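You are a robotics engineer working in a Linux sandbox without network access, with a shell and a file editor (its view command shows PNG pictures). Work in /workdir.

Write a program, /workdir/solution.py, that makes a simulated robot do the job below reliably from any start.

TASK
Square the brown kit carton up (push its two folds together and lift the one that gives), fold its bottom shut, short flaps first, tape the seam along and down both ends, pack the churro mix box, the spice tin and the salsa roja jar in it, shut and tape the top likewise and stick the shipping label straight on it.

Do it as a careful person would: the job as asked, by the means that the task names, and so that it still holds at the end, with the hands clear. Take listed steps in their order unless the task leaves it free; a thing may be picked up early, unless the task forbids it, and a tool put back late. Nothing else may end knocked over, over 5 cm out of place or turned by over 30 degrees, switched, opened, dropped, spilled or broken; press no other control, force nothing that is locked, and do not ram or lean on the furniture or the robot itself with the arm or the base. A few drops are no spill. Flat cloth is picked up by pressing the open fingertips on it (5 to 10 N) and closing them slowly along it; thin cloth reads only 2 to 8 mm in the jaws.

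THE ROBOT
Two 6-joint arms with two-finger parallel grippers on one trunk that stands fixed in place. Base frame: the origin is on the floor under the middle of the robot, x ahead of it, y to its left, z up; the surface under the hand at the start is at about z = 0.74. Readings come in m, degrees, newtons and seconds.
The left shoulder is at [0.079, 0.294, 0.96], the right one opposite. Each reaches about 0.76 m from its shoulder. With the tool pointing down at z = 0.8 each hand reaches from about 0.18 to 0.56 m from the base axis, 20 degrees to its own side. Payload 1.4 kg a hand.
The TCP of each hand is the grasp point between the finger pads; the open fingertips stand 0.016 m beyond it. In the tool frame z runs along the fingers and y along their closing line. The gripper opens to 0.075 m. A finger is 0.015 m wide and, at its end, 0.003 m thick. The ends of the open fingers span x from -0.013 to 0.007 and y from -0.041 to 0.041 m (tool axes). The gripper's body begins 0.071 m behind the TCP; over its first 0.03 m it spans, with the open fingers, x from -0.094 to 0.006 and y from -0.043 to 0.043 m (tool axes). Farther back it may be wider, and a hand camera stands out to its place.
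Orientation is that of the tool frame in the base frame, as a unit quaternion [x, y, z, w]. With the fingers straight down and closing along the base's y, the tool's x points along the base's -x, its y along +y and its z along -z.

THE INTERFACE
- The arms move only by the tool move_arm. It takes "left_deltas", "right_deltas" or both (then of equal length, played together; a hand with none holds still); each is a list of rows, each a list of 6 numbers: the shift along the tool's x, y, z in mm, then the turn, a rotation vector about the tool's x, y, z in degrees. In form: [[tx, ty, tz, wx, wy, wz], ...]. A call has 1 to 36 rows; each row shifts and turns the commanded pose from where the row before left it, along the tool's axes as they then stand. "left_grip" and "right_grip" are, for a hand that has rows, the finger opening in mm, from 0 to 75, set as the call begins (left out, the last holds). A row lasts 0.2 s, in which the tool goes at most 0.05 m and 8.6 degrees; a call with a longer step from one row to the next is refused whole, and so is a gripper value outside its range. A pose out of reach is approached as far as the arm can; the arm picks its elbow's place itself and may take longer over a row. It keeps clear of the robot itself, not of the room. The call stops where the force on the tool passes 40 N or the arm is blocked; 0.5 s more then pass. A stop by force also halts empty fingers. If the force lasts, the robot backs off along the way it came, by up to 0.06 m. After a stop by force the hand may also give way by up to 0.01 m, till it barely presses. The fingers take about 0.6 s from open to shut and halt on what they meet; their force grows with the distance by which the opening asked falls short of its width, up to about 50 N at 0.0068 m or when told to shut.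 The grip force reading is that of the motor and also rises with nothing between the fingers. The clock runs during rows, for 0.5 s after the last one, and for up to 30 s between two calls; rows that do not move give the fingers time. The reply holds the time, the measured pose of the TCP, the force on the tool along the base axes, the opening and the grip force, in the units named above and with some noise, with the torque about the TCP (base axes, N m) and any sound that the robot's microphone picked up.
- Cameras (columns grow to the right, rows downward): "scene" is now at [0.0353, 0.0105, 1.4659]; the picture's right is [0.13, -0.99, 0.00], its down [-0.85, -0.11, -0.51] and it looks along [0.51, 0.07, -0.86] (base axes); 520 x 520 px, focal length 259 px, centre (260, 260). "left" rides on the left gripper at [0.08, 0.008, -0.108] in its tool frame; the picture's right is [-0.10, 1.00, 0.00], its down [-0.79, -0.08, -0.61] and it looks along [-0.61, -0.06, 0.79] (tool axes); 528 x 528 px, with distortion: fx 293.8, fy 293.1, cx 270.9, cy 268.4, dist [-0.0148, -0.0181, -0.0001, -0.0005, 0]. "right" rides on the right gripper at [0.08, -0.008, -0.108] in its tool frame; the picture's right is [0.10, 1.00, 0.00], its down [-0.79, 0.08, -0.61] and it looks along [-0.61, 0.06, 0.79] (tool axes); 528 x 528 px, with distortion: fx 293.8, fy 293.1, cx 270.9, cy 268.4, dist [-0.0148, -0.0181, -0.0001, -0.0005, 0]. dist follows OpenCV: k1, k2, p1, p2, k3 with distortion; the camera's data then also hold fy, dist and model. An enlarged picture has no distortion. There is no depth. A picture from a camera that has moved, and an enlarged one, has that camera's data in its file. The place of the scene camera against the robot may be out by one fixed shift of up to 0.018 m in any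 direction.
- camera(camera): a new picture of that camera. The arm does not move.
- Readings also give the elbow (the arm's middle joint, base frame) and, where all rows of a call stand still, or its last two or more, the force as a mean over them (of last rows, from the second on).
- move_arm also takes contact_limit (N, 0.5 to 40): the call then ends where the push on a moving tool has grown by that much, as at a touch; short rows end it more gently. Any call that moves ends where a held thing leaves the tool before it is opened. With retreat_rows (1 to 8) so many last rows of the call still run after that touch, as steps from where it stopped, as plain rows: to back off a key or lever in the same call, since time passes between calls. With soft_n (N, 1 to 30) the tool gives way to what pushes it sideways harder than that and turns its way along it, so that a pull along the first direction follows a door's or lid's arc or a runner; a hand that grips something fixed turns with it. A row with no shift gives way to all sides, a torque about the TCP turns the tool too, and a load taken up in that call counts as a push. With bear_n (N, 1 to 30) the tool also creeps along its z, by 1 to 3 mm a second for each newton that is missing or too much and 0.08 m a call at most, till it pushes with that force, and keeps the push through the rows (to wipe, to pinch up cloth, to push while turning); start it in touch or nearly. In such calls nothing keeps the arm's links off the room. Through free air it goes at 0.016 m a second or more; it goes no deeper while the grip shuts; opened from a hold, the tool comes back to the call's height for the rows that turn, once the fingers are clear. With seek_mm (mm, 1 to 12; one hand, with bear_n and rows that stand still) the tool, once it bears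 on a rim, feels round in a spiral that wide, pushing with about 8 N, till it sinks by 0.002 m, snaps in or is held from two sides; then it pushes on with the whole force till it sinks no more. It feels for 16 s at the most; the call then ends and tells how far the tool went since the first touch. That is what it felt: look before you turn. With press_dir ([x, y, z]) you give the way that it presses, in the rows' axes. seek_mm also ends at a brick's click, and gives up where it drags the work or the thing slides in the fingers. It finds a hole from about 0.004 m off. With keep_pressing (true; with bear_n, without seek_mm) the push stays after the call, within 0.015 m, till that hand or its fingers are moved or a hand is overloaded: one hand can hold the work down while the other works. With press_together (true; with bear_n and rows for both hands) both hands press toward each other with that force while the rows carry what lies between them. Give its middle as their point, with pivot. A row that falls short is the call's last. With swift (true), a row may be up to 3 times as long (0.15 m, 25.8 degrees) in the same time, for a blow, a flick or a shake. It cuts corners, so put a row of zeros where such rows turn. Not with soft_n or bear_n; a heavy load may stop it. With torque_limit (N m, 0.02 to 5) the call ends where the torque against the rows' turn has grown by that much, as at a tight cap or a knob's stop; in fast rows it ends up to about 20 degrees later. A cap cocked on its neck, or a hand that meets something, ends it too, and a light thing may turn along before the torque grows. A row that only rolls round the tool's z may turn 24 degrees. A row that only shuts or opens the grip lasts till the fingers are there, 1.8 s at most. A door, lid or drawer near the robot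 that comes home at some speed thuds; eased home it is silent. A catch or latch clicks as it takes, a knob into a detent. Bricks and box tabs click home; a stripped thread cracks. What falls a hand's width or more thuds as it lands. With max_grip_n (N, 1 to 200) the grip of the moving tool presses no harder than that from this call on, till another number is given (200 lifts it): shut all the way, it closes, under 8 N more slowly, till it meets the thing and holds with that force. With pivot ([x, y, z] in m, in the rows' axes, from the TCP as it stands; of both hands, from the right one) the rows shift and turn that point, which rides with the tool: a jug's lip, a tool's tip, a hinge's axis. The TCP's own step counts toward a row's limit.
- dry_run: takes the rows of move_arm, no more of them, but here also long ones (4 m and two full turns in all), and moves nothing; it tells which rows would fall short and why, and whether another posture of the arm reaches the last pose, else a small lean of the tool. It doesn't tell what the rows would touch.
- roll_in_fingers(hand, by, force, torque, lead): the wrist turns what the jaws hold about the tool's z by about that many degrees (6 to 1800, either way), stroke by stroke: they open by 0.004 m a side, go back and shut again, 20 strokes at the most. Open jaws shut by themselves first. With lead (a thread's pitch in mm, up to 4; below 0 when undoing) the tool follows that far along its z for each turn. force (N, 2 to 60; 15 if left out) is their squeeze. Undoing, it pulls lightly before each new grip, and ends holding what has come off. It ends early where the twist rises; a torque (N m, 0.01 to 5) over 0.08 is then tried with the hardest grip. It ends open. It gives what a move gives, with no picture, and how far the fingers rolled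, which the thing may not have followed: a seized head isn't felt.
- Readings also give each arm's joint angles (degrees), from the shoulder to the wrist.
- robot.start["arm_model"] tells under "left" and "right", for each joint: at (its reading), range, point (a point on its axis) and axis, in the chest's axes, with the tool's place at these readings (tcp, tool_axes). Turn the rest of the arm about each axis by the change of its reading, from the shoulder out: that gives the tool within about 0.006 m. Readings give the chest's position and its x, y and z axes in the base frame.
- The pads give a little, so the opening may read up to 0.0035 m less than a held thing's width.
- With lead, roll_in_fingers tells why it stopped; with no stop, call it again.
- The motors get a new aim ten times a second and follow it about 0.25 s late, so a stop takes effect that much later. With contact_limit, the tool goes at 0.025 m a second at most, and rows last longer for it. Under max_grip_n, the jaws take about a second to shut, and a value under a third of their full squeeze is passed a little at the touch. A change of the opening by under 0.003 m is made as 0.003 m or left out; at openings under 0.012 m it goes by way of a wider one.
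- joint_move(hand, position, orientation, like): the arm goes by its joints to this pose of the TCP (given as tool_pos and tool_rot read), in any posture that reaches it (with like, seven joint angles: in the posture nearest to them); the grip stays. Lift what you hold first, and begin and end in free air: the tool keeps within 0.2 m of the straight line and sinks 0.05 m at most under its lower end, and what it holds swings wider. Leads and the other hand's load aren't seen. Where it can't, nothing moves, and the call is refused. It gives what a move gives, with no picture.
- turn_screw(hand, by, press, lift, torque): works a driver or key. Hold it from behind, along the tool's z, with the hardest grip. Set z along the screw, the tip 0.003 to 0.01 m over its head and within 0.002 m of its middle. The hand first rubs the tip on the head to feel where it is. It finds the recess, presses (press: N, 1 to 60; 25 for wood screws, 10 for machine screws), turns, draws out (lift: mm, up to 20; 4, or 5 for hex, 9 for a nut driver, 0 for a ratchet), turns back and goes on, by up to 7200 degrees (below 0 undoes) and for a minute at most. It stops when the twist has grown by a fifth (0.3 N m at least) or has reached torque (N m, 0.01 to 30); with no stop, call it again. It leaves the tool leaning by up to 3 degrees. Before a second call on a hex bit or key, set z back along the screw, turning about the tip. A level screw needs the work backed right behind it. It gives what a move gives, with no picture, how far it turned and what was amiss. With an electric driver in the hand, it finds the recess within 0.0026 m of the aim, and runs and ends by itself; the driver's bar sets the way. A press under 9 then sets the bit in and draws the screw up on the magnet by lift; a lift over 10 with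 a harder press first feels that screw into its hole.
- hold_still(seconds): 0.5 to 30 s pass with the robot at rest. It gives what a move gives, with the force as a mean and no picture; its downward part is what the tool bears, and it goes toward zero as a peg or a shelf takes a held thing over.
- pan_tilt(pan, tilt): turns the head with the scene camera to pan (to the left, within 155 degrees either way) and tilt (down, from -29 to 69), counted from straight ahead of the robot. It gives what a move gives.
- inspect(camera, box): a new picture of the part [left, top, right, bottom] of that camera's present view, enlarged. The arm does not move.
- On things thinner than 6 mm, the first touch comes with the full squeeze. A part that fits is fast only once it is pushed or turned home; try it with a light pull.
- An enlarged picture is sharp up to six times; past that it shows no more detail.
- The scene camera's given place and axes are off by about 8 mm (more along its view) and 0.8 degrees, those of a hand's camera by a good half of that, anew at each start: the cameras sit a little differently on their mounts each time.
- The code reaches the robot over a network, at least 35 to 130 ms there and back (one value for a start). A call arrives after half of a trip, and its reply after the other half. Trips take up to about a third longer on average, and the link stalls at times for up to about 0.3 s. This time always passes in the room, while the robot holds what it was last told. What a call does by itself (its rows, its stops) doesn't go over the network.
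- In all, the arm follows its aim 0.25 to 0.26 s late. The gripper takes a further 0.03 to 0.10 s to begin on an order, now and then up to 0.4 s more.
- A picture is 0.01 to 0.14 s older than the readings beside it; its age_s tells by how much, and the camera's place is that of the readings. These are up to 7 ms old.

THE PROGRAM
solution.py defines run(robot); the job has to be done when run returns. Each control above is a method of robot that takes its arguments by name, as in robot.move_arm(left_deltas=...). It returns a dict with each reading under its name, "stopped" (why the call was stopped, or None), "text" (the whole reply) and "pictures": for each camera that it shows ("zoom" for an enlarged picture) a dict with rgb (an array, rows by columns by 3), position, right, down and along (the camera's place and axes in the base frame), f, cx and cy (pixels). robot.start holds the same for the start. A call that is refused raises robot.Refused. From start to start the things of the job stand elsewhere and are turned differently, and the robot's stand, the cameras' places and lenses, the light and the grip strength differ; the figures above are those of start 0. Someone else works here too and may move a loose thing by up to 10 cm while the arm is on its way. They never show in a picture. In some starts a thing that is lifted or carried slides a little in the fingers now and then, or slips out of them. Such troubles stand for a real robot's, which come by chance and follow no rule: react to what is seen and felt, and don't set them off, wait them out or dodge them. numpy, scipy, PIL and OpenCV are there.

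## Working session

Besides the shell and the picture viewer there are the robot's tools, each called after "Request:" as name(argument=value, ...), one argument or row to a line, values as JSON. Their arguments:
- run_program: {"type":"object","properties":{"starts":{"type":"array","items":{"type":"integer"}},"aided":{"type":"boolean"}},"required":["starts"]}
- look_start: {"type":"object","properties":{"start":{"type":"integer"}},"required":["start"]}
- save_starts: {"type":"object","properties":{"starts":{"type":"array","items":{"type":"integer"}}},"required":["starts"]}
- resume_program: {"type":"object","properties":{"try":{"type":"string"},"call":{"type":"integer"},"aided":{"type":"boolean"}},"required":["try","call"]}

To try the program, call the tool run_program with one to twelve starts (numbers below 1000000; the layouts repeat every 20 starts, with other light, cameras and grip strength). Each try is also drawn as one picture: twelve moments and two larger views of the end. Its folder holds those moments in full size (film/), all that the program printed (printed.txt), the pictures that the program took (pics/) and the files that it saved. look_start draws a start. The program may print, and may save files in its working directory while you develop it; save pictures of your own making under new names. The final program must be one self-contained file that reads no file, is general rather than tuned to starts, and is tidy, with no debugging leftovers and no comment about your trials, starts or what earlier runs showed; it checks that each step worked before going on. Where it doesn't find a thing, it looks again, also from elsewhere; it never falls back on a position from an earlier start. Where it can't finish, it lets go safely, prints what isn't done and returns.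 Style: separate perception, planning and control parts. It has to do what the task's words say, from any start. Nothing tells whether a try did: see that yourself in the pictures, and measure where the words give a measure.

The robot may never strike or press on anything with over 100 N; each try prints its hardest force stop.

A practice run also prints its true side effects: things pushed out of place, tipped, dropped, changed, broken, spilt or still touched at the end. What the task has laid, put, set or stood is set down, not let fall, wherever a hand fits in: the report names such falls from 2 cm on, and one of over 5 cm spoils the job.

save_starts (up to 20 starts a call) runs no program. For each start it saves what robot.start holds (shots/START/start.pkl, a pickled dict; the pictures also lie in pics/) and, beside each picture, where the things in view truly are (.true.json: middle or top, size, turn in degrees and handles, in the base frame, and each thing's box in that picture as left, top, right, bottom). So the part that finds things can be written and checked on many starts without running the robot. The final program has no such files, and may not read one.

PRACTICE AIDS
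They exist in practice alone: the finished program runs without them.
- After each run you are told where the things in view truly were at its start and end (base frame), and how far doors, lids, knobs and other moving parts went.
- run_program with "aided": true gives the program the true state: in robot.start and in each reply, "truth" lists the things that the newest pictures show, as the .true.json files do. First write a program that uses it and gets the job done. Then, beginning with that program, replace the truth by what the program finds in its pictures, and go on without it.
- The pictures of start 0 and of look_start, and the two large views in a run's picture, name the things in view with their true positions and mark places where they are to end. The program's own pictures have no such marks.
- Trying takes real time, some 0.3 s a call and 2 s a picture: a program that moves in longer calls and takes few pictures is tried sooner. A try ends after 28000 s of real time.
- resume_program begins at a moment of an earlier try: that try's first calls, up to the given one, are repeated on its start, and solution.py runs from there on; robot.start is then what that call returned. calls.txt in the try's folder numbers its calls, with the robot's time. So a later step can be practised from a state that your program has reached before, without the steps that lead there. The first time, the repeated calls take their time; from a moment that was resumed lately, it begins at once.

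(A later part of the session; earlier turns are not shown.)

```bash
cd /workdir; cat src/80_job.py
```

```text
# ======================================================================================
# Control: the steps of the job
# ======================================================================================

ATTEMPTS = 7


def in_step(steps):
    """From a list of aims for both hands to a list for each hand."""
    return {hand: [step[hand] for step in steps] for hand in HANDS}


def leaning_into(T, push, slack):
    """A fingertip that pushes sideways stays behind its reading by the slack of the wrist."""
    return shifted(T, slack * push * [1, 1, 0])


class Job(Bench):
    def __init__(self, robot):
        super().__init__(robot)
        self.places = None
        self.creased = False  # whether the upper short flaps stay level
        self.taped = 0  # how many parts of the tape's way are done
        self.labelled = False

    def fixtures(self):
        return self.room.without("carton", GUN, *GOODS)

    def weight(self):
        return CARTON_WEIGHT + sum(WEIGHTS[name] for name in self.packed)

    # ---- making room ----

    def parking(self, name, swept):
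        """Places for one of the goods outside the swept part; best are those that will do until it is packed."""
        start, packing = self.poses[name], Carton(self.places.packing, ON_BOTTOM)
        goals = free_places(name, start[:2, 3], self.table, self.room.without(name, "table"), swept)
        costs = effort(goals, start) - 4 * goals[:, 1, 3] + 2 * (self.places.late.room(name, goals) < .012)
        best = np.argsort(costs)[:400]
        goals, costs = goals[best], costs[best]
        if len(goals):
            solids = self.room.without(name, "carton") + sheets(packing.faces())
            picks = packing_picks(name, goals, *plan_packing_grasps(packing, name, []), solids).max((1, 2))
            costs = costs - np.clip(picks, -.5, 1.2)
        return goals, costs

    def hemmed_in(self, name):
        """Whether the open carton will keep the left hand from one of the goods."""
        solids = self.fixtures() + sheets(Carton(self.places.packing, ON_BOTTOM).faces())
        return handling(LEFT, self.poses[name][None], grasps(name)[0], solids).max() < .3

    def clear(self, swept):
        """Moves the goods out of the swept part of the table, in whichever order works, and the gun if need be."""
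        failure = None
        for name in 2 * sorted(set(GOODS) - set(self.packed), key=lambda name: -self.poses[name][1, 3]):
            if swept.room(name, self.poses[name]) < .004 or self.hemmed_in(name):
                try:
                    plan_transfer(name, self.poses[name], *self.parking(name, swept), self.room.without(name))
                except Failure as error:
                    failure = error
                    continue
                self.carry(name, lambda: self.parking(name, swept))
        if any(swept.room(name, self.poses[name]) < -.012 for name in set(GOODS) - set(self.packed)):
            raise failure or Failure("the goods are in the way")
        if swept.hits(GUN, self.poses[GUN]):
            self.move_gun(swept)

    def handiness(self, poses):
        """The merit of taking the gun with the grasp for taping, at each of these poses."""
        solids = self.room.without(GUN, "carton") + sheets(Carton(self.places.taping, ON_FLAPS).faces())
        return handling(RIGHT, poses, TAPING_GRASP[None], solids)[:, 0]

    def move_gun(self, swept):
        """Lays the gun clear of the swept part, and handy for taping if it can."""
        def choose():
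            goals = free_places(GUN, self.poses[GUN][:2, 3], self.table, self.room.without(GUN, "table"), swept, .35)
            handy, room = self.handiness(goals), self.places.late.room(GUN, goals)
            return goals, effort(goals, self.poses[GUN]) + 1.5 * (handy < .4) - np.clip(handy, -2, .8) / 2 - 15 * np.minimum(room, .02)

        self.carry(GUN, choose, [RIGHT])

    def stage_gun(self):
        for _ in range(2):
            if self.handiness(self.poses[GUN][None])[0] < .15:
                self.move_gun(Swept(cartons=[self.carton, Carton(self.places.taping, ON_FLAPS)]))

    def return_gun(self):
        """Lays the gun where it was taken from, by way of another place if no one grasp suits both."""
        def choose():
            shifts = np.array(list(itertools.product((-.012, 0, .012), (-.012, 0, .012), (-6, 0, 6))))
            goals = [resting(GUN, *(place_of(home) + shift)) for shift in shifts]
            stops = free_places(GUN, home[:2, 3], self.table, self.room.without(GUN, "table"), Swept(), .15)
            return np.array([*goals, *stops]), np.r_[np.abs(shifts) @ [15, 15, .03], 4 + 5 * effort(stops, home)]

        home = self.homes.get(GUN)
        for _ in range(4):
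            if home is None or all(gap(self.poses[GUN] @ pose(point), home @ pose(point))[0] < .03 for point in (0 * X, ROLL)):
                return
            self.carry(GUN, choose, [RIGHT])
        raise Failure("the tape gun is not back in its place")

    # ---- squaring ----

    def slide_flat(self, goal):
        """Draws the flat carton to the goal under the fingertips."""
        rig = self.rig
        strokes, width = planned(*plan_sliding(self.carton, goal, self.table, self.room.without("carton")), "reach the flat carton")
        self.rest(*set(HANDS) - set(strokes))
        rig.travel({hand: shifted(poses[0], .03 * Z) for hand, poses in strokes.items()}, dict.fromkeys(strokes, width))
        self.expect_carton()
        for hand, poses in strokes.items():
            force = 5 * (.4 * unit(poses[-1][:3, 3] - poses[0][:3, 3]) - Z)
            strokes[hand] = [poses[0], Aim(poses[0], -5 * Z), *(Aim(T, force) for T in poses[1:]), poses[-1], shifted(poses[-1], .03 * Z)]
        rig.stroke(strokes, speed=.08)
        self.note_carton(goal)
        self.rest(*strokes)
        self.see_carton()

    def square_up(self):
        """Makes room, brings the flat carton within reach of both hands and squares it."""
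        def plan(solids):
            return next(plan_squaring([self.carton.place], self.table, solids))

        if self.carton.corner > 76:
            return
        if self.places is None or self.carton.corner < 12 and self.carton.off(self.places.flat) > .03 < self.carton.off(self.places.squaring):
            self.places = Places(self.carton.but(corner=FLAT), self.table, self.fixtures(), self.room.solids[GUN])
        places = self.places
        self.clear(places.early)
        for slides in range(4):
            near = self.carton.off(places.squaring) < .025 + .01 * slides and abs(self.carton.place[2] - places.squaring[2]) < 4 + 2 * slides
            least = min(places.squaring_score - .4 * (1 + slides) if near else np.inf, 0 if self.carton.corner > 12 else np.inf)
            styles, score = plan(self.fixtures())
            if plan(self.room.without("carton"))[1] <= least < score:
                self.clear(places.early + squaring_sweep(self.carton, styles))
            styles, score = plan(self.room.without("carton"))
            if score > least:
                return self.square(styles)
            self.slide_flat(Carton(places.squaring, corner=FLAT))
        raise Failure("the flat carton does not come to its place")

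    def break_open(self, styles):
        """Feels for the table beside both folds, pushes the carton against the left fingertip and lifts the right fold."""
        rig, carton = self.rig, self.carton
        floors = dict.fromkeys(HANDS, 0.)

        def on_floor(*steps):
            return in_step([{hand: Aim(shifted(aim.T, floors[hand] * Z), aim.force, aim.at) for hand, aim in step.items()} for step in steps])

        rig.travel({hand: aim.T for hand, aim in skidding(carton, styles, .014, .04).items()}, {LEFT: 0, RIGHT: SKID})
        self.expect_carton()
        for _ in range(2):
            rig.stroke(on_floor(skidding(carton, styles, .014, 0, 0, 2.5)), speed=.08)
            floors = {hand: np.clip(floors[hand] - rig.lag(hand)[2], -.012, .012) for hand in HANDS}
        along = carton.ground[:3, 0]
        carton = carton.but(place=carton.place - (.014 + rig.lag(LEFT) @ along) * along)
        self.note_carton(carton)
        steps = [skidding(carton, styles, 0, 0, push, 2.5) for push in (0, 5, 8, 13)]
        for step, up, push in zip(steps[2:], (.04, .05), (8, 13)):
            step[RIGHT] = fold_aim(carton, RIGHT, styles[RIGHT], .257, up, (-push, 0))
        rig.stroke(on_floor(*steps), speed=.04)

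    def square(self, styles):
        """Raises the right fold and bends the corners past square until they stay so."""
        rig = self.rig
        if self.carton.corner < 12:
            self.break_open(styles)
            carton = self.carton
        else:
            carton = self.carton
            rig.travel({hand: aim.T for hand, aim in raising(carton, styles, carton.corner, 0, .02).items()}, {LEFT: 0, RIGHT: SKID})
            rig.stroke(in_step([raising(carton, styles, carton.corner, 0)]), speed=.06)
        rig.stroke(in_step([raising(carton, styles, max(corner, carton.corner), push) for corner, push in ((35, 13), (50, 9))]), speed=.06)
        if np.linalg.norm(np.subtract(*(apply(rig.tool(hand), FOLD_TIPS[hand]) for hand in HANDS))) > .35:
            raise Failure("the carton did not open")
        rig.stroke(in_step([raising(carton, styles, *step) for step in ((70, 5), (90, 3), (112, 3), (133, 3.5))]), speed=.08)
        rig.pause(5)
        steps = [raising(carton, styles, corner, 0, .018) for corner in (115, 95, 70)]
        self.note_carton(Carton(carton.place))
        rig.stroke(in_step(steps + [{hand: backed(aim.T, .04) for hand, aim in steps[-1].items()}]), speed=.15)
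        self.see_carton(*self.other_states())
        if self.carton.corner <= 76:
            raise Failure("the carton does not stay square")

    # ---- turning ----

    def turn(self, goal, angle):
        """Takes the carton by its ends, rolls it about its length and sets it down at the goal."""
        rig, start = self.rig, self.carton
        poses, lengthwise, width = planned(*plan_turning(start, goal, angle, self.room.without("carton")), "turn the carton")
        squeeze = SQUEEZE + len(self.packed)

        def aims(k, off=0., push=0., lift=0.):
            return {hand: Aim(shifted(poses[hand][k], -SIDE[hand] * off * lengthwise[k]), SIDE[hand] * push * lengthwise[k] + lift * Z)
                    for hand in HANDS}

        rig.travel({hand: aim.T for hand, aim in aims(0, .025).items()}, {LEFT: width, RIGHT: 0})
        self.expect_carton()
        rig.stroke(in_step([aims(0), aims(0, 0, squeeze)]), speed=.06)
        if abs((rig.lag(LEFT) - rig.lag(RIGHT)) @ lengthwise[0]) > .022:
            raise Failure("the hands did not meet the carton's ends")
        rig.stroke(in_step([aims(k, 0, squeeze, self.weight() / 2) for k in range(1, len(lengthwise) - 1)] + [aims(-1, 0, squeeze)]), speed=.1)
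        self.note_carton(goal)
        rig.stroke(in_step([aims(-1), aims(-1, .03)]), speed=.08)
        if not self.see_carton(*[start.but(place=goal.place)] * bool(angle)) or self.carton.stance != goal.stance:
            raise Failure("the carton did not turn")

    def grip_flap(self, hand, T):
        self.rig.stroke({hand: [T]})
        self.rig.grip({hand: 0}, max_grip_n=200)
        if not .0012 < self.rig.widths[hand] < .008:
            raise Failure("the jaws missed a flap")

    def lead(self, goal, plan, force):
        """Takes the carton by a flap and leads it to the goal, with a force for its weight or friction."""
        rig, start = self.rig, self.carton
        hand, (*poses, entry, exit) = planned(*plan, "take the carton by a flap")
        self.rest(OTHER[hand])
        rig.travel({hand: entry}, {hand: LEADING_GAP})
        self.expect_carton()
        self.grip_flap(hand, poses[0])
        rig.stroke({hand: [*(Aim(T, force) for T in poses[1:-1]), poses[-1]]}, speed=.1)
        self.note_carton(goal)
        rig.grip({hand: LEADING_GAP})
        rig.stroke({hand: [exit]}, speed=.2)
        if not self.see_carton(*[start.but(place=goal.place)] * (start.stance != goal.stance)) or self.carton.stance != goal.stance:
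            raise Failure("the carton did not follow the hand")

    def shift(self, place, within=.02):
        """Slides the carton to a place, by a flap or else between both hands."""
        for tries in range(3):
            if self.carton.off(place) > within + .008 * tries:
                goal = self.carton.but(place=place)
                plan = plan_leading(self.carton, goal, self.room.without("carton"))
                if plan[1] > -9 or self.carton.loose and self.carton.short.min() < 80:
                    self.lead(goal, plan, self.weight() / 2 * unit(goal.T[:3, 3] - self.carton.T[:3, 3]))
                else:
                    self.turn(goal, 0)

    def roll_up(self, handy):
        """Stands the lying carton on its far end, after sliding it to the handy place or near it if need be."""
        solids = self.room.without("carton")

        def score(place):
            goal = self.carton.but(place=place)
            leading = plan_leading(self.carton, goal, solids)[1] + .5 if goal.loose else 1
            return min(self.places.upright(goal, solids)[1], leading, 100 * clearance(surface_points(goal.faces()), .005, solids[1:]))

        if self.places.upright(self.carton, solids)[1] < -.3:
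            with contextlib.suppress(NoWay):
                self.shift(max(handy + np.array([(0, 0, 0), (.02, -.04, -5), (.04, -.08, -5), (.04, 0, 0)]), key=score), .012)
        goal = self.places.upright(self.carton, solids)[0]
        self.lead(goal, plan_standing(self.carton, goal, solids), self.weight() * Z)

    def stand_up(self):
        """Stands the squared carton bottom up."""
        if self.carton.stance == LYING:
            self.square_up()
            self.roll_up(self.places.squaring + DRIFT)

    def turn_over(self):
        """Stands the carton on its taped bottom, in two quarter turns."""
        lying = Carton(self.places.turning, short=90, long=90)
        if self.carton.stance == ON_FLAPS:
            self.clear(self.places.turning_over_sweep(self.fixtures(), self.room.solids[GUN]))
            if plan_turning(self.carton, lying, -90, self.room.without("carton"))[1] < .1:
                self.shift(lying.place, .012)
            self.turn(lying, -90)
        if self.carton.stance == LYING:
            self.roll_up(lying.place)

    # ---- folding and taping ----

    def fold(self, hand, poses, pushes, backing):
        """Folds a long flap step by step as it gives. The other hand may back the carton, and then feels how far it sways."""
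        rig, other, (along, across) = self.rig, OTHER[hand], self.carton.lid[:3, :2].T
        flap, inward, last = np.equal(LONG, LONG[hand == LEFT]), unit(pushes[0] * [1, 1, 0]), len(poses) - 1
        least = 5.5 if self.carton.long[flap][0] < 5 else 2.5
        rig.stroke({hand: poses[:1], **({other: [backing]} if backing else {})})
        origin, sway, farther, force, steps = rig.lag(other), np.zeros(3), 0., (least + .5) * pushes[1], [1]
< truncated lines 283-367 >
...shes, spreading = planned(*plan_long_flaps(self.carton, self.room.without("carton")), "shut the long flaps")
        *far, above = poses[RIGHT]
        if self.carton.long[1] > 15:
            grip = shifted(grip, .045 * Z)
        rig.travel({LEFT: shifted(grip, .055 * Z), RIGHT: above}, {LEFT: GRIPPING_GAP, RIGHT: 0})
        self.expect_carton()
        rig.stroke({LEFT: [grip]})
        origin = rig.lag(LEFT)
        rig.grip({LEFT: .001}, max_grip_n=200)
        gripped = rig.widths[LEFT] > .0015
        self.fold(RIGHT, far, pushes[RIGHT], Aim(grip, -4 * Z) if gripped else None)
        pin = Aim(rig.aims[RIGHT].T, -PINNING * Z)
        rig.stroke({LEFT: [grip], RIGHT: [pin]})
        if rig.lag(RIGHT)[2] > .018:
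            raise Failure("the fingers have slipped off a long flap")
        drift = gripped * (origin - rig.lag(LEFT)) @ across * across
        self.note_carton(self.carton.but(place=self.carton.place + drift))
        if not gripped:
            place = self.carton.place
            self.see_carton()
            drift = (self.carton.place - place) * [1, 1, 0]
            rig.travel({LEFT: shifted(grip, drift)})
        *near, above = [shifted(T, drift) for T in poses[LEFT]]
        rig.grip({LEFT: .03})
        rig.stroke({LEFT: [shifted(grip, .055 * Z + drift)]}, speed=.15)
        rig.stroke({LEFT: [raised(LEFT, above, .03), above]}, speed=.2, turning=40, openings={LEFT: 0})
        drift = drift + self.fold(LEFT, near, pushes[LEFT], pin)
        spreading = [Aim(shifted(T, drift), -force * Z) for T, force in zip(spreading, SPREADING)]
        rig.stroke({LEFT: spreading[:2], RIGHT: [pin]})
        lack = np.clip(rig.lag(LEFT) @ across, 0, .022)
        rig.stroke({LEFT: [Aim(shifted(aim.T, -lack / 2 * across), aim.force) for aim in spreading[2:]]}, openings={LEFT: HOLDING_GAP + lack})
        rig.lift_off(RIGHT)
        if abs(rig.lag(LEFT)[2]) > .012 or abs(rig.lag(LEFT) @ across) > .014:
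            raise Failure("the long flaps do not lie flat")
        self.note_carton(self.carton.but(short=90, long=90))

    def take_gun(self):
        for _ in range(3):
            self.stage_gun()
            try:
                if self.take(RIGHT, GUN, TAPING_GRASP):
                    return
            except Stopped:
                if self.rig.loads[RIGHT]:
                    raise
                self.rig.stroke({RIGHT: [backed(self.rig.tool(RIGHT), APPROACH)]}, openings={RIGHT: OPEN}, max_grip_n=200)
                self.find(GUN)
        raise Failure("the tape gun could not be picked up")

    def measure_for_taping(self):
        """Measures the carton with the camera of the hand that is to guide the gun."""
        seen = self.see_carton()
        carton, fit = self.sight_carton(self.carton, hand=RIGHT)
        if fit > SURE:
            self.note_carton(carton)
        elif not seen:
            raise Failure("the carton is not to be seen")

    def lay(self, roller, part, places):
        """Rolls one of the four parts of the tape on; a part that was done before makes no sound."""
        if not self.rig.aims[RIGHT].force.any():
            roller.land(*places[0])
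        roller.roll(places, part < self.taped)
        self.taped = max(self.taped, part + 1)
        self.note_carton(roller.carton)

    def tape(self):
        """Runs one strip up the right wall, along the seam and down the left wall, and cuts it."""
        rig, roller = self.rig, Roller(self.rig, self.carton)
        wall, first_half, second_half = TAPE_WAY
        if self.taped < 2:
            roller.come(*first_half[0])
            roller.feel(*first_half[0])
            roller.glide((*first_half[0], .014), (-END - BEND / 2, 106, .025), (-END - BEND, 110, .028), (*wall[0], .025), (*wall[0], .01))
            self.lay(roller, 0, wall)
            roller.glide(wall[-1], (-END - BEND, 110, .01), (-END - BEND / 2, 106, .014), (*first_half[0], .012))
            self.lay(roller, 1, first_half)
            self.lift_left()
        else:
            roller.come(*second_half[0])
        self.lay(roller, 2, second_half)
        last, hold = planned(*plan_taping(self.carton, self.room.without("carton")), "hold the carton against the roller")
        roller.glide(second_half[-1], (END, last, .012), (END + BEND / 2, last, .02), (END + BEND, last, .022))
        rig.travel({LEFT: shifted(hold.T, .03 * Z)}, {LEFT: 0})
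        rig.stroke({LEFT: [hold.T, Aim(hold.T, hold.force * Z), hold]})
        roller.glide((END + BEND, last, .03), (BRINK, last, .025), (BRINK, last, .006))
        self.lay(roller, 3, [(BRINK, last), (TAIL, last)])
        roller.glide((TAIL, last), (TAIL + .01, last, .008))
        self.lift_left()
        roller.glide(*CUTTING)

    def lift_left(self):
        self.rig.lift_off(LEFT)
        self.rest(LEFT)

    def seal(self):
        """Folds the upper end shut, short flaps first, and tapes it."""
        if self.taped < 4:
            self.stage_gun()
            self.fold_short_flaps()
            if self.carton.off(self.places.taping) > .035 or tapability(self.carton, self.room.without("carton")) < 0:
                with contextlib.suppress(NoWay):
                    self.shift(self.places.taping, .012)
            if self.taped < 2:
                self.shut_long_flaps()
            self.measure_for_taping()
            self.take_gun()
            self.tape()
            self.put(RIGHT, self.poses[GUN])
        self.see_carton(self.carton.but(long=SPRUNG))
        self.taped = 0
        if self.carton.long.min() < 80:
            raise Failure("the tape does not hold the flaps")
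        self.creased = False

    # ---- packing and labelling ----

    def pick_for_packing(self, name, beside):
        """Picks one of the goods up with a grasp that leaves room in the carton, after laying it handier if need be."""
        grips, rooms = plan_packing_grasps(self.carton, name, beside)

        def handier():
            goals = free_places(name, self.poses[name][:2, 3], self.table, self.room.without(name, "table"), Swept(cartons=[self.carton]))
            goals = goals[np.argsort(effort(goals, self.poses[name]) - 4 * goals[:, 1, 3])[:600]]
            picks = packing_picks(name, goals, grips, rooms, self.room.without(name)).max((1, 2))
            return goals[picks > -9], effort(goals[picks > -9], self.poses[name]) - picks[picks > -9]

        for _ in range(4):
            scores = packing_picks(name, self.poses[name][None], grips, rooms, self.room.without(name))[0]
            side, k = np.unravel_index(scores.argmax(), scores.shape)
            if scores.max() <= -9:
                self.carry(name, handier)
            elif self.take(LEFT, name, symmetries(name)[side] @ grips[k]):
                self.rig.loads[LEFT].T = self.rig.loads[LEFT].T @ symmetries(name)[side]
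                return grips[k]
        raise Failure(f"the {name} could not be picked up")

    def pack(self, name):
        """Sets one of the goods down on the carton's floor."""
        rig = self.rig
        if name in self.packed:
            return
        if self.carton.off(self.places.packing) > .05 or roominess(self.carton) < roominess(self.carton.but(place=self.places.packing)) - .002:
            self.shift(self.places.packing, .012)
        self.rest(RIGHT)
        beside = [s for other, T in self.packed.items() for s in thing_solids(other, self.carton.ground @ T)]
        grip = self.pick_for_packing(name, beside)
        self.see_carton()
        way = plan_packing_way(self.carton, name, grip, beside)
        rig.travel({LEFT: way[-1]})
        self.expect_carton()
        for level, legs in ((5, way[5:4:-1]), (2, way[4:1:-1]), (0, way[1::-1])):
            rig.stroke({LEFT: legs}, speed=.09)
            if level == 2:
                rig.settle(LEFT)
            if rig.lag(LEFT)[2] < -.018:
                rig.stroke({LEFT: way[level + 1:]})
                raise Failure(f"the {name} does not go down into the carton")
        if not rig.holds(LEFT):
            raise Failure(f"the {name} has slipped out of the fingers")
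        self.packed[name] = resting_in(name, inv(self.carton.ground) @ rig.tool(LEFT) @ rig.loads[LEFT].T)
        rig.loads[LEFT] = None
        rig.grip({LEFT: gripped_width(name) + .012}, max_grip_n=200)
        rig.stroke({LEFT: way[1:]}, speed=.15)

    def label_on_feeder(self):
        return self.confirm(LABEL, [self.rig.view("scene", apply(self.poses[LABEL], CORNERS * .11))], self.poses[LABEL])

    def label_on_carton(self):
        """The label's place on the carton's top, if it is there."""
        lid = self.carton.lid @ pose(BOARD * Z)
        for hand in (None, RIGHT):
            view = self.look_from(hand, lid[:3, 3]) if hand else self.rig.view("scene", apply(lid, CORNERS * [.16, .12, .02]))
            place, fit = fit_thing([view], LABEL, self.carton.place - [0, 0, 90], (.05, .05, 15), pose((lid[2, 3] - SHAPES[LABEL][1]) * Z))
            if fit > LIKELY:
                return place_of(inv(self.carton.ground) @ planar(*place, TABLE))

    def pinch_label(self, pinch):
        """Takes the label by its overhang and lifts it; the fingers go in deeper each time that it stays behind."""
        rig, label = self.rig, self.poses[LABEL]
        rig.travel({LEFT: backed(label @ pinch, .045)}, {LEFT: PINCH_GAP})
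        shift, fit = find_label_shift(rig.view(LEFT), label)
        if fit < SURE and not self.label_on_feeder():
            raise Failure("the label is not where it was")
        for deeper in (.004, .009, .014):
            at = label @ pose((fit > SURE) * shift @ label[:3, :3] * [1, .5, 1] + [0, deeper, -DROOP]) @ pinch
            rig.stroke({LEFT: [backed(at, .035)]}, speed=.08)
            rig.settle(LEFT)
            rig.stroke({LEFT: [at]}, speed=.08)
            rig.grip({LEFT: 0}, wait=.6)
            rig.stroke({LEFT: [shifted(at, .015 * Z), shifted(at, .07 * Z)]}, speed=.06)
            shift, fit = find_label_shift(rig.view(LEFT), label)
            if fit < .6:
                return
            rig.stroke({LEFT: [backed(shifted(at, .07 * Z), .045)]}, openings={LEFT: PINCH_GAP})
        raise Failure("the fingers miss the label")

    def lay_label(self):
        """Lays the label along the seam and presses it on."""
        rig = self.rig

        def plan(carton):
            return plan_label(self.poses[LABEL], carton, self.room.without(LABEL, "carton"))

        def score(place):
            goal, solids = self.carton.but(place=place), self.room.without("carton")
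            room = clearance(surface_points(goal.faces()), .02, solids[1:] + thing_solids(GUN, self.homes[GUN]))
            return min(plan(goal)[1], plan_turning(self.carton, goal, 0, solids)[1] + .5, 40 * room, .7) - self.carton.off(place)

        if plan(self.carton)[1] < .35:
            best = max(self.places.labelling, key=score)
            if score(best) > plan(self.carton)[1]:
                self.shift(best, .012)
        self.rest(*HANDS)
        if not self.label_on_feeder():
            self.find(LABEL, around(self.poses[LABEL], .13))
        pinch, held, spot, laying, taps = planned(*plan(self.carton), "stick the label on")
        self.pinch_label(pinch)
        del self.room.solids[LABEL]
        rig.loads[LEFT] = Load(LABEL, held)
        rig.travel({LEFT: laying[0]})
        if self.label_on_feeder():
            rig.loads[LEFT] = None
            raise Failure("the fingers missed the label")
        self.expect_carton()
        rig.stroke({LEFT: laying[1:]}, speed=.05)
        rig.loads[LEFT], self.labelled = None, True
        rig.travel({RIGHT: shifted(taps[0], .03 * Z)}, {RIGHT: .04})
        rig.stroke({RIGHT: [taps[0], Aim(taps[0], -TAPPING * Z)]}, speed=.08)
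        rig.grip({LEFT: .008})
        away = shifted(laying[-1], -.03 * spot[:3, 1])
        rig.stroke({LEFT: [away, raised(LEFT, away, .04)]}, speed=.05)
        self.rest(LEFT)
        for width in (.056, .016):
            rig.stroke({RIGHT: [rig.aims[RIGHT].T, shifted(rig.aims[RIGHT].T, .012 * Z)]})
            rig.grip({RIGHT: width})
            rig.stroke({RIGHT: [aim for T in taps for aim in (shifted(T, .01 * Z), T, Aim(T, -TAPPING * Z), Aim(T, -TAPPING * Z), T, shifted(T, .01 * Z))]})
            taps = taps[::-1]
        rig.stroke({RIGHT: [raised(RIGHT, taps[0], .05)]})

    def stick_label(self):
        if not self.labelled:
            self.lay_label()
        self.rest(*HANDS)
        self.see_carton()
        place = self.label_on_carton()
        if place is None:
            self.find(LABEL, around(self.poses[LABEL], .06))
            self.labelled = False
            raise Failure("the label has stayed on the feeder")
        if abs(wrap(place[2] + 90, 180)) > 10:
            print("The label has come to lie askew.")

    # ---- the whole job ----

    def other_states(self):
        """What else the carton may look like after a step that went amiss."""
        carton = self.carton
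        if carton.stance == LYING and carton.loose:
            return [carton.but(corner=corner) for corner in (FLAT, 25, 45, 65, 90)] + [Carton(carton.place, ON_FLAPS)]
        if carton.stance == LYING:
            return [Carton(carton.place, ON_BOTTOM), Carton(carton.place, ON_FLAPS, short=90, long=90)]
        states = [carton.but(long=SPRUNG if carton.long.min() > 80 else 90)] * bool(self.taped)
        if carton.loose:
            return states + [Carton(carton.place, corner=corner) for corner in (60, 90) if carton.short.max() < 20]
        return states + [Carton(carton.place, short=90, long=90)] * (not self.packed)

    def recover(self):
        if self.creased and self.taped < 2:
            self.note_carton(self.carton.but(long=np.minimum(self.carton.long, SPRUNG)))
        self.let_go()
        if self.places:
            self.see_carton(*self.other_states())
            if self.carton.long.min() < 80:
                self.taped = min(self.taped, 1)
        for name in sorted(set(self.fallen) - set(self.packed)):
            self.retrieve(name)

    def attempt(self, step, *arguments):
        """Does a step, with a fresh look and a new beginning where it fails."""
        for tries in itertools.count(1):
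            try:
                if tries > 1:
                    self.recover()
                return step(*arguments)
            except Failure:
                if tries == ATTEMPTS:
                    raise

    def steps(self):
        return [("finding the things", self.survey), ("squaring the carton", self.square_up),
                ("standing it bottom up", self.stand_up), ("shutting and taping its bottom", self.seal),
                ("turning it over", self.turn_over), *((f"packing the {name}", self.pack, name) for name in GOODS),
                ("shutting and taping its top", self.seal), ("sticking the label on", self.stick_label),
                ("putting the tape gun back", self.return_gun)]
```

```bash
cd /workdir; sed -n 280,372p src/80_job.py
```

```text
        least = 5.5 if self.carton.long[flap][0] < 5 else 2.5
        rig.stroke({hand: poses[:1], **({other: [backing]} if backing else {})})
        origin, sway, farther, force, steps = rig.lag(other), np.zeros(3), 0., (least + .5) * pushes[1], [1]
        while len(steps) < 19:
            k = steps[-1]
            paths = {hand: [Aim(shifted(leaning_into(poses[k], pushes[k], .009), sway + farther * inward), force)]}
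            if backing:
                paths[other] = [Aim(backing.T, backing.force - np.clip(force @ pushes[k] * pushes[k] @ across, -BACKING, BACKING) * across)]
            self.note_carton(self.carton.but(long=np.maximum(self.carton.long, flap * SPRUNG * PLOUGHING[k] / 90)))
            rig.stroke(paths, speed=.1)
            swayed = bool(backing) * (origin - rig.lag(other)) @ across * across
            lag, sway = rig.lag(hand) + swayed - sway, swayed
            arrived = k == last and lag @ (inward - Z) < .016
            if k > 2 and (lag[2] > .024 or lag @ inward < -.032 or np.linalg.norm(sway) > .018) or arrived and abs(lag[2]) > .011:
                raise Failure("the fingers have slipped off a long flap")
            if arrived:
                return sway + farther * inward
            force = force + rig.force_for(hand, lag)
            pushing, aside = np.clip(force @ pushes[k], least, 14), force - force @ pushes[k] * pushes[k]
            if k == last:  # the tip has slid down the flap toward its crease
                k, farther, pushing, aside = last - 3, farther + .01, least, 0 * Z
            elif lag @ pushes[k] < .0075 and (abs(lag @ np.cross(pushes[k], along)) < .012 or steps[-3:] == [k] * 3):
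                k += 1
            force = pushing * pushes[k] + aside / max(1, np.linalg.norm(aside) / STRAYING[hand][k])
            steps.append(k)
        self.creased = self.carton.long[0] > 25
        raise Failure("a long flap does not give")

    def crease(self, wall):
        """Bends a short flap in between the jaws; the hand bears down through the carton's middle."""
        rig, carton = self.rig, self.carton
        hand, (*poses, entry, exit) = planned(*plan_creasing(carton, wall, self.room.without("carton")), "crease a short flap")
        self.rest(OTHER[hand])
        rig.travel({hand: entry}, {hand: LEADING_GAP})
        self.expect_carton()
        self.grip_flap(hand, poses[0])
        bending = [*poses[1:-1], between(*poses[-3:-1], 1.25)]
        self.note_carton(carton.but(short=np.where(np.equal(SHORT, wall), CREASED, carton.short)))
        rig.stroke({hand: [Aim(T, -3.5 * Z, apply(inv(T), carton.lid[:3, 3])) for T in bending]}, speed=.1, wait=2)
        rig.stroke({hand: poses[-1:]})
        rig.grip({hand: LEADING_GAP})
        rig.stroke({hand: [exit]}, speed=.2)
        if not self.see_carton() or abs(self.carton.corner - 90) > 14:
            raise Failure("the carton went askew under a short flap")

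    def overbend_short_flaps(self):
        """Bends both short flaps far past level, since they spring back by two fifths."""
        rig = self.rig
        poses, pushes = planned(*plan_overbending(self.carton, self.room.without("carton")), "fold the short flaps")
        rig.travel({hand: poses[hand][0] for hand in HANDS}, dict.fromkeys(HANDS, 0))
        self.expect_carton()
        rig.stroke({hand: [poses[hand][1], Aim(poses[hand][2], 1.5 * pushes[hand][2])] for hand in HANDS}, speed=.1)
        self.note_carton(self.carton.but(short=60))
        forces = np.full(2, 4.5)
        for k in (3, 4, 5, 6, 6):
            rig.stroke({hand: [Aim(leaning_into(poses[hand][k], pushes[hand][k], .018), force * pushes[hand][k])]
                        for hand, force in zip(HANDS, forces)}, speed=.1)
            forces = np.clip(forces + [rig.force_for(hand, rig.lag(hand)) @ pushes[hand][k] for hand in HANDS], 3, 8)
            forces = np.clip(forces, forces.mean() - .6, forces.mean() + .6)
        bent = all(rig.lag(hand) @ pushes[hand][6] < (.022 if self.packed else .014) for hand in HANDS)
        rig.pause(8)
        rig.stroke({hand: [*poses[hand][[5, 4, 3, 2, 1]], raised(hand, poses[hand][1], .04)] for hand in HANDS}, speed=.15)
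        if not bent:
            raise Failure("the short flaps do not give")
        self.note_carton(self.carton.but(short=90))
        self.see_carton()

    def fold_short_flaps(self):
        def score(place):
            carton, solids = self.carton.but(place=place), self.room.without("carton")
            return min([plan_overbending(carton, solids)[1]] + [plan_creasing(carton, wall, solids)[1] for wall in uncreased])

        while not self.creased:
            uncreased = [wall for wall, angle in zip(SHORT, self.carton.short) if angle < 15]
            if self.carton.short.min() > 80 and score(self.carton.place) <= -9:
                return
            if score(self.carton.place) < -.3:
                self.shift(max(self.places.folding, key=score))
            if uncreased:
                self.crease(uncreased[0])
            else:
                self.overbend_short_flaps()
                self.creased = True

    def shut_long_flaps(self):
        """Folds the far long flap and pins it, then folds the near one; the left hand stays on both."""
        rig, across = self.rig, self.carton.lid[:3, 1]
        grip, poses, pushes, spreading = planned(*plan_long_flaps(self.carton, self.room.without("carton")), "shut the long flaps")
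        *far, above = poses[RIGHT]
        if self.carton.long[1] > 15:
            grip = shifted(grip, .045 * Z)
        rig.travel({LEFT: shifted(grip, .055 * Z), RIGHT: above}, {LEFT: GRIPPING_GAP, RIGHT: 0})
        self.expect_carton()
```

```bash
cd /workdir; cat src/60_rig.py
```

```text
# ======================================================================================
# Control: the robot, moved in true (calibrated) poses
# ======================================================================================

ROW_TIME, ROW_SHIFT, ROW_TURN, ROWS_A_CALL = .2, .048, 8.2, 36
SAGGING = .061  # an arm that ends its rows much farther than this below its command counts as blocked


class Stopped(Failure):
    """The robot ended a move early."""


class Load:
    """What a hand carries: its name, its pose in the tool frame, its weight and where that acts."""

    def __init__(self, name, T, weight=0., middle=(0, 0, 0)):
        self.name, self.T, self.weight, self.middle = name, T, weight, apply(T, middle)


class Rig:
    def __init__(self, robot, room):
        self.robot, self.room, self.calibration = robot, room, Calibration()
        self.reply, self.read_poses, self.readings, self.widths = {}, {}, {}, {}
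        self.read(robot.start)
        self.commanded = dict(self.read_poses)
        self.aims = {hand: Aim(self.tool(hand)) for hand in HANDS}
        self.shares = dict.fromkeys(HANDS, 1.)  # of the aims' forces
        self.openings = dict(self.widths)
        self.loads = {hand: None for hand in HANDS}
        self.routes = {hand: [] for hand in HANDS}
        self.scene = robot.start["pictures"]["scene"]

    def read(self, reply):
        self.reply = reply
        for hand in HANDS:
            self.read_poses[hand] = pose(reply[hand + "_tool_pos"], Rotation.from_quat(reply[hand + "_tool_rot"]).as_matrix())
            self.readings[hand] = np.delete(reply[hand + "_joint angles"], 2)
            exact = inverse(hand, self.read_poses[hand])[0]
            if np.abs(exact - self.readings[hand]).max() < .5:
                self.readings[hand] = exact
            self.widths[hand] = reply[hand + "_gripper_width"]

    def angles(self, hand):
        return self.readings[hand] + self.calibration.offsets[hand]

    def tool(self, hand):
        return forward(hand, self.angles(hand))

    def balls(self, hand, width=None):
        load = self.loads[hand]
        carried = thing_balls(load.name, load.T) if load else NO_BALLS
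        return np.vstack([hand_balls(self.widths[hand] if width is None else width), carried])

    def body(self, hand):
        return arm_balls(hand, self.angles(hand), self.balls(hand))

    def recalibrate(self, calibration):
        self.calibration = calibration
        self.aims = {hand: Aim(self.tool(hand)) for hand in HANDS}

    def command_for(self, hand, q, aim=None, share=1.):
        """The pose to command so that the arm comes to rest at the true angles q, with a share of the aim's force."""
        ahead = q - self.calibration.offsets[hand]
        if self.loads[hand]:
            ahead = ahead + give(hand, q, self.loads[hand].middle, self.loads[hand].weight * Z)
        if aim is not None and aim.force.any():
            ahead = ahead + share * straining(hand, q, aim.at, aim.force)[0]
        return forward(hand, np.clip(ahead, LIMITS[:, 0] + .5, LIMITS[:, 1] - .5))

    def rows(self, hand, poses):
        steps = [inv(a) @ b for a, b in zip([self.commanded[hand], *poses], poses)]
        return [np.r_[1000 * step[:3, 3], rotation_vector(step[:3, :3])].tolist() for step in steps]

    def send(self, commands, openings=None, tries=2, **options):
        """Plays equally long lists of commanded poses, one per row; it goes on where an arm has only stuck for a moment."""
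        for first in range(0, max(len(poses) for poses in commands.values()), ROWS_A_CALL):
            call = dict(options)
            for hand, poses in commands.items():
                poses = poses[first:first + ROWS_A_CALL]
                call[hand + "_deltas"], self.commanded[hand] = self.rows(hand, poses), poses[-1]
                if first == 0 and hand in (openings or {}):
                    self.openings[hand] = openings[hand]
                    call[hand + "_grip"] = 1000 * float(openings[hand])
            self.read(self.robot.move_arm(**call))
            stop = self.reply["stopped"]
            if stop:
                held, self.commanded = self.commanded, dict(self.read_poses)
                blocked = re.search(r"row (\d+) \((\w+) hand.*blocked", stop)
                if blocked and tries and blocked[2] in commands:
                    hand, rest = blocked[2], {hand: poses[first + int(blocked[1]) - 1:] for hand, poses in commands.items()}
                    if gap(self.commanded[hand], rest[hand][0])[0] < .06:
                        rest.setdefault(OTHER[hand], [held[OTHER[hand]]] * len(rest[hand]))
                        return self.send(self.paced(rest), None, tries - 1, **options)
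                self.halt()

    def halt(self):
        self.commanded, self.aims = dict(self.read_poses), {hand: Aim(self.tool(hand)) for hand in HANDS}
        raise Stopped(self.reply["stopped"])

    def sags(self, hand, T):
        return self.loads[hand] and gap(self.command_for(hand, inverse(hand, T)[0]), T)[0] > SAGGING

    def drive(self, commands, openings=None, **options):
        """Plays the commands as rows, but goes by the joints where an arm comes to hover with a load that makes it sag."""
        for hand, poses in list(commands.items()):
            if not self.aims[hand].force.any() and self.sags(hand, self.aims[hand].T):
                first = max([k + 1 for k, T in enumerate(poses[:-1]) if not self.sags(hand, T)], default=0)
                if first:
                    self.send({hand: poses[:first]}, **options)
                for T in commands.pop(hand)[first:]:
                    if not self.restate(hand, T):
                        self.send(self.paced({hand: [T]}))
        if commands:
            self.send(commands, openings, **options)

    def crowded(self, commands, openings):
        """Whether the robot would cut the rows short because a commanded arm meets the other one or the trunk."""
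        bodies = [arm_balls(hand, inverse(hand, np.array(commands.get(hand, [self.commanded[hand]])))[0],
                            hand_balls(max(self.widths[hand], openings.get(hand, 0)))) for hand in HANDS]
        if apart(*bodies).min() > .03 and all(clearance(*body, PLATFORM).min() > .008 for body in bodies):
            return False
        rows = {hand + "_deltas": self.rows(hand, poses[::-1 - len(poses) // 12][::-1]) for hand, poses in commands.items()}
        return "would meet" in self.robot.dry_run(**rows)["text"]

    def along(self, paths, share, speed, turning):
        """The commands, row by row, that take the hands through their aims with a share of the forces."""
        commands = {hand: [] for hand in paths}
        last, aims = dict(self.commanded), dict(self.aims)

        def command(hand, aim):
            return self.command_for(hand, reaching(hand, aim.T), aim, share)

        for k in range(max(len(path) for path in paths.values())):
            goals = {hand: path[min(k, len(path) - 1)] for hand, path in paths.items()}
            ends = {hand: command(hand, aim) for hand, aim in goals.items()}
            spans = np.array([gap(last[hand], ends[hand]) for hand in paths]).max(0)
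            count = max(1, int(np.ceil((spans / [speed, turning]).max() / ROW_TIME - .1)))
            for hand in paths:
                drift = inv(command(hand, aims[hand])) @ last[hand]
                for t in np.arange(1, count + 1) / count:
                    commands[hand].append(command(hand, aims[hand].toward(goals[hand], t)) @ between(drift, np.eye(4), t))
            last.update(ends)
            aims.update(goals)
        return commands

    def stroke(self, paths, speed=.12, turning=35, openings=None, wait=0., heedless=False, **options):
        """Takes the hands through their lists of aims or poses, in step and in straight lines; with less force where they crowd."""
        paths = {hand: [a if isinstance(a, Aim) else Aim(a) for a in path] for hand, path in paths.items()}
        pressing = {hand: [aim] for hand, aim in self.aims.items() if aim.force.any()}
        for share in (1, .88, .76, .64, .5):
            commands = self.along(paths if share == 1 else {**pressing, **paths}, share, speed, turning)
            if heedless or not self.crowded(commands, openings or {}):
                break
        else:
            raise Failure("the robot is in its own way")
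        self.aims.update({hand: path[-1] for hand, path in paths.items()})
        self.shares.update(dict.fromkeys(commands, share))
        rest = round(wait / ROW_TIME)
        self.drive(self.paced({hand: poses + poses[-1:] * rest for hand, poses in commands.items()}), openings, **options)

    def relax(self):
        """Ends all pressing, and reckons anew from where the hands then are."""
        self.stroke({hand: [self.tool(hand)] for hand in HANDS}, heedless=True)
        for hand in HANDS:
            if gap(self.tool(hand), self.aims[hand].T)[0] > .012:
                self.commanded[hand], self.aims[hand] = self.command_for(hand, self.angles(hand)), Aim(self.tool(hand))

    def paced(self, commands, factor=1):
        """Splits the rows that are too long."""
        result = {hand: [] for hand in commands}
        last = dict(self.commanded)
        for poses in zip(*commands.values()):
            spans = np.array([gap(last[hand], T) for hand, T in zip(commands, poses)]).max(0)
            count = int((spans / [ROW_SHIFT, ROW_TURN]).max() / factor) + 1
            for hand, T in zip(commands, poses):
                result[hand] += [between(last[hand], T, (k + 1) / count) for k in range(count)]
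                last[hand] = T
        return result

    def grip(self, openings, wait=.4, **options):
        self.send({hand: [self.commanded[hand]] * max(1, round(wait / ROW_TIME)) for hand in openings}, openings, **options)

    def pause(self, seconds):
        while seconds > .4:
            self.read(self.robot.hold_still(seconds=min(seconds, 30.)))
            seconds -= 30

    def travel(self, goals, openings=None):
        """Brings the hands to their poses through free air, together where they can."""
        changes = {hand: width for hand, width in (openings or {}).items() if abs(width - self.openings[hand]) > .001}
        if changes:
            self.grip(changes, .2, max_grip_n=200)
        solids = self.room.without()
        balls = {hand: self.balls(hand, changes.get(hand)) for hand in HANDS}
        targets = {hand: reaching(hand, T) for hand, T in goals.items()}
        for order in itertools.permutations(goals):
            at, routes = {hand: self.angles(hand) for hand in HANDS}, {}
            try:
                for hand in order:
                    other = arm_balls(OTHER[hand], at[OTHER[hand]], balls[OTHER[hand]])
                    routes[hand] = find_route(hand, at[hand], targets[hand], balls[hand], solids, other, self.routes[hand])
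                    at[hand] = targets[hand]
                break
            except Failure:
                if order[-1] == next(iter(goals)):
                    raise
        self.routes.update(routes)
        pace = 1 if any(self.loads[hand] for hand in goals) else 2
        rows = {hand: self.timed(hand, route, pace) for hand, route in routes.items()}
        if len(rows) == 2:
            first, second = order
            for delay in range(len(rows[first]) + 1):
                timing = {first: rows[first], second: rows[second][:1] * delay + rows[second]}
                count = max(len(q) for q in timing.values())
                timing = {hand: np.array(q + q[-1:] * (count - len(q))) for hand, q in timing.items()}
                if apart(*(arm_balls(hand, timing[hand], balls[hand]) for hand in HANDS)).min() > .03:
                    break
            rows = timing
        commands = {hand: [self.command_for(hand, q) for q in angles[1:]] for hand, angles in rows.items()}
        self.aims.update({hand: Aim(T) for hand, T in goals.items()})
        self.drive(self.paced(commands, pace), **({"swift": True} if pace > 1 else {}))
        for hand, T in goals.items():
            if (np.array(gap(self.tool(hand), T)) > np.array([.007, 2.5]) * (2 if self.loads[hand] else 1)).any():
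                self.restate(hand, self.commanded[hand])
            if (np.array(gap(self.tool(hand), T)) > [.025, 10]).any():
                raise Failure(f"the {hand} hand does not arrive")

    def restate(self, hand, T):
        """Gives the commanded pose outright, if the robot takes it; rows only add to it, and it is lost at every stop."""
        try:
            self.read(self.robot.joint_move(hand=hand, position=T[:3, 3].tolist(), like=list(self.reply[hand + "_joint angles"]),
                                            orientation=Rotation.from_matrix(T[:3, :3]).as_quat().tolist()))
        except self.robot.Refused:
            return False
        self.commanded[hand] = T
        if self.reply["stopped"]:
            self.halt()
        return True

    @staticmethod
    def timed(hand, route, pace):
        """The joint angles at each row of a route, slower around its corners."""
        rows = [route[0]]
        for a, b in zip(route, route[1:]):
            tools = forward(hand, np.linspace(a, b, 9))
            span = max((np.array(gap(p, q)) / [ROW_SHIFT, ROW_TURN]).max() for p, q in zip(tools, tools[1:])) * 8.3
            steps = np.ones(int(span / pace) + 1 + (pace > 1))
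            steps[[0, -1]] = 1 / pace
            rows += [a + (b - a) * t for t in np.cumsum(steps) / steps.sum()]
        return rows

    def settle(self, *hands, within=.002):
        """Moves hands that stand in free air by what they still lack to their aims."""
        commands = {}
        for hand in hands:
            lack = self.aims[hand].T @ inv(self.tool(hand))
            distance, angle = gap(self.aims[hand].T, self.tool(hand))
            if distance > within or angle > 1.5:
                commands[hand] = [lack @ self.commanded[hand]]
        if commands:
            self.send(self.paced(commands))

    def holds(self, hand):
        """Whether the jaws are still as far apart as their load keeps them."""
        load = self.loads[hand]
        return load is not None and (load.name == LABEL or abs(self.widths[hand] - gripped_width(load.name, load.T[1, :3])) < .007)

    def idle(self, hand):
        return self.loads[hand] is None and not self.aims[hand].force.any()

    def lag(self, hand):
        """From where the aimed point of the tool is to where it should be."""
        aim = self.aims[hand]
        return apply(aim.T, aim.at) - apply(self.tool(hand), aim.at)

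    def exerted(self, hand):
        """The force that the aimed point of the tool exerts, judged by the yielding of the joints."""
        aim, q = self.aims[hand], self.angles(hand)
        share = self.shares[hand] * straining(hand, q, aim.at, aim.force)[1]
        return share * aim.force + np.linalg.solve(compliance(hand, q, aim.at), self.lag(hand))

    def lift_off(self, hand, height=.04):
        """Ends a downward press where the hand has come to be, so that it drags nothing along."""
        here = shifted(self.aims[hand].T, -self.lag(hand) * [1, 1, 0])
        self.stroke({hand: [here, raised(hand, here, height)]}, speed=.15)

    def heard(self, sound):
        return any(sound in line.partition("heard:")[2] for line in self.reply["text"].splitlines())

    def force_for(self, hand, shift):
        """The force that takes the aimed point of the tool most of this way against a steady resistance."""
        return np.linalg.solve(compliance(hand, self.angles(hand), self.aims[hand].at) + .001 * np.eye(3), shift)

    def face_table(self):
        """Turns the head, where the scene camera rides on it, to the middle of the table."""
        if "head pan, tilt" in self.robot.start:
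            self.read(self.robot.pan_tilt(pan=-15, tilt=57))
            self.scene = self.robot.camera(camera="scene")["pictures"]["scene"]

    def view(self, camera, around=None, bare=()):
        """A new view; the scene camera's is enlarged to the given points. What a bare hand holds is not masked."""
        if around is None:
            picture = self.robot.camera(camera=camera)["pictures"][camera]
        else:
            whole = View("scene", self.scene, picture_pose(self.scene) @ self.calibration.errors["scene"])
            uv, size = whole.project(around), np.array(whole.rgb.shape[1::-1])
            low, high = np.clip(uv.min(0), 0, size - 60), np.clip(uv.max(0), 60, size)
            picture = self.robot.inspect(camera="scene", box=[int(c) for c in (*low, *high)])["pictures"]["zoom"]
        view = View(camera, picture, picture_pose(picture))
        view.readings = dict(self.readings)
        view.mount = view.T if camera == "scene" else inv(self.read_poses[camera]) @ view.T
        view.T = self.calibration.camera_pose(view)
        for hand in HANDS:
            view.hide(*(arm_balls(hand, self.angles(hand), hand_balls(self.widths[hand])) if hand in bare else self.body(hand)))
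        if camera == "scene" and np.linalg.norm(view.T[:2, 3]) > .2:
            view.hide(np.linspace([0, 0, .6], [0, 0, 1.45], 30), np.full(30, .035))
            view.hide(np.array([[.03, y, 1.47] for y in (-.05, 0, .05)]), np.full(3, .06))
        return view
```

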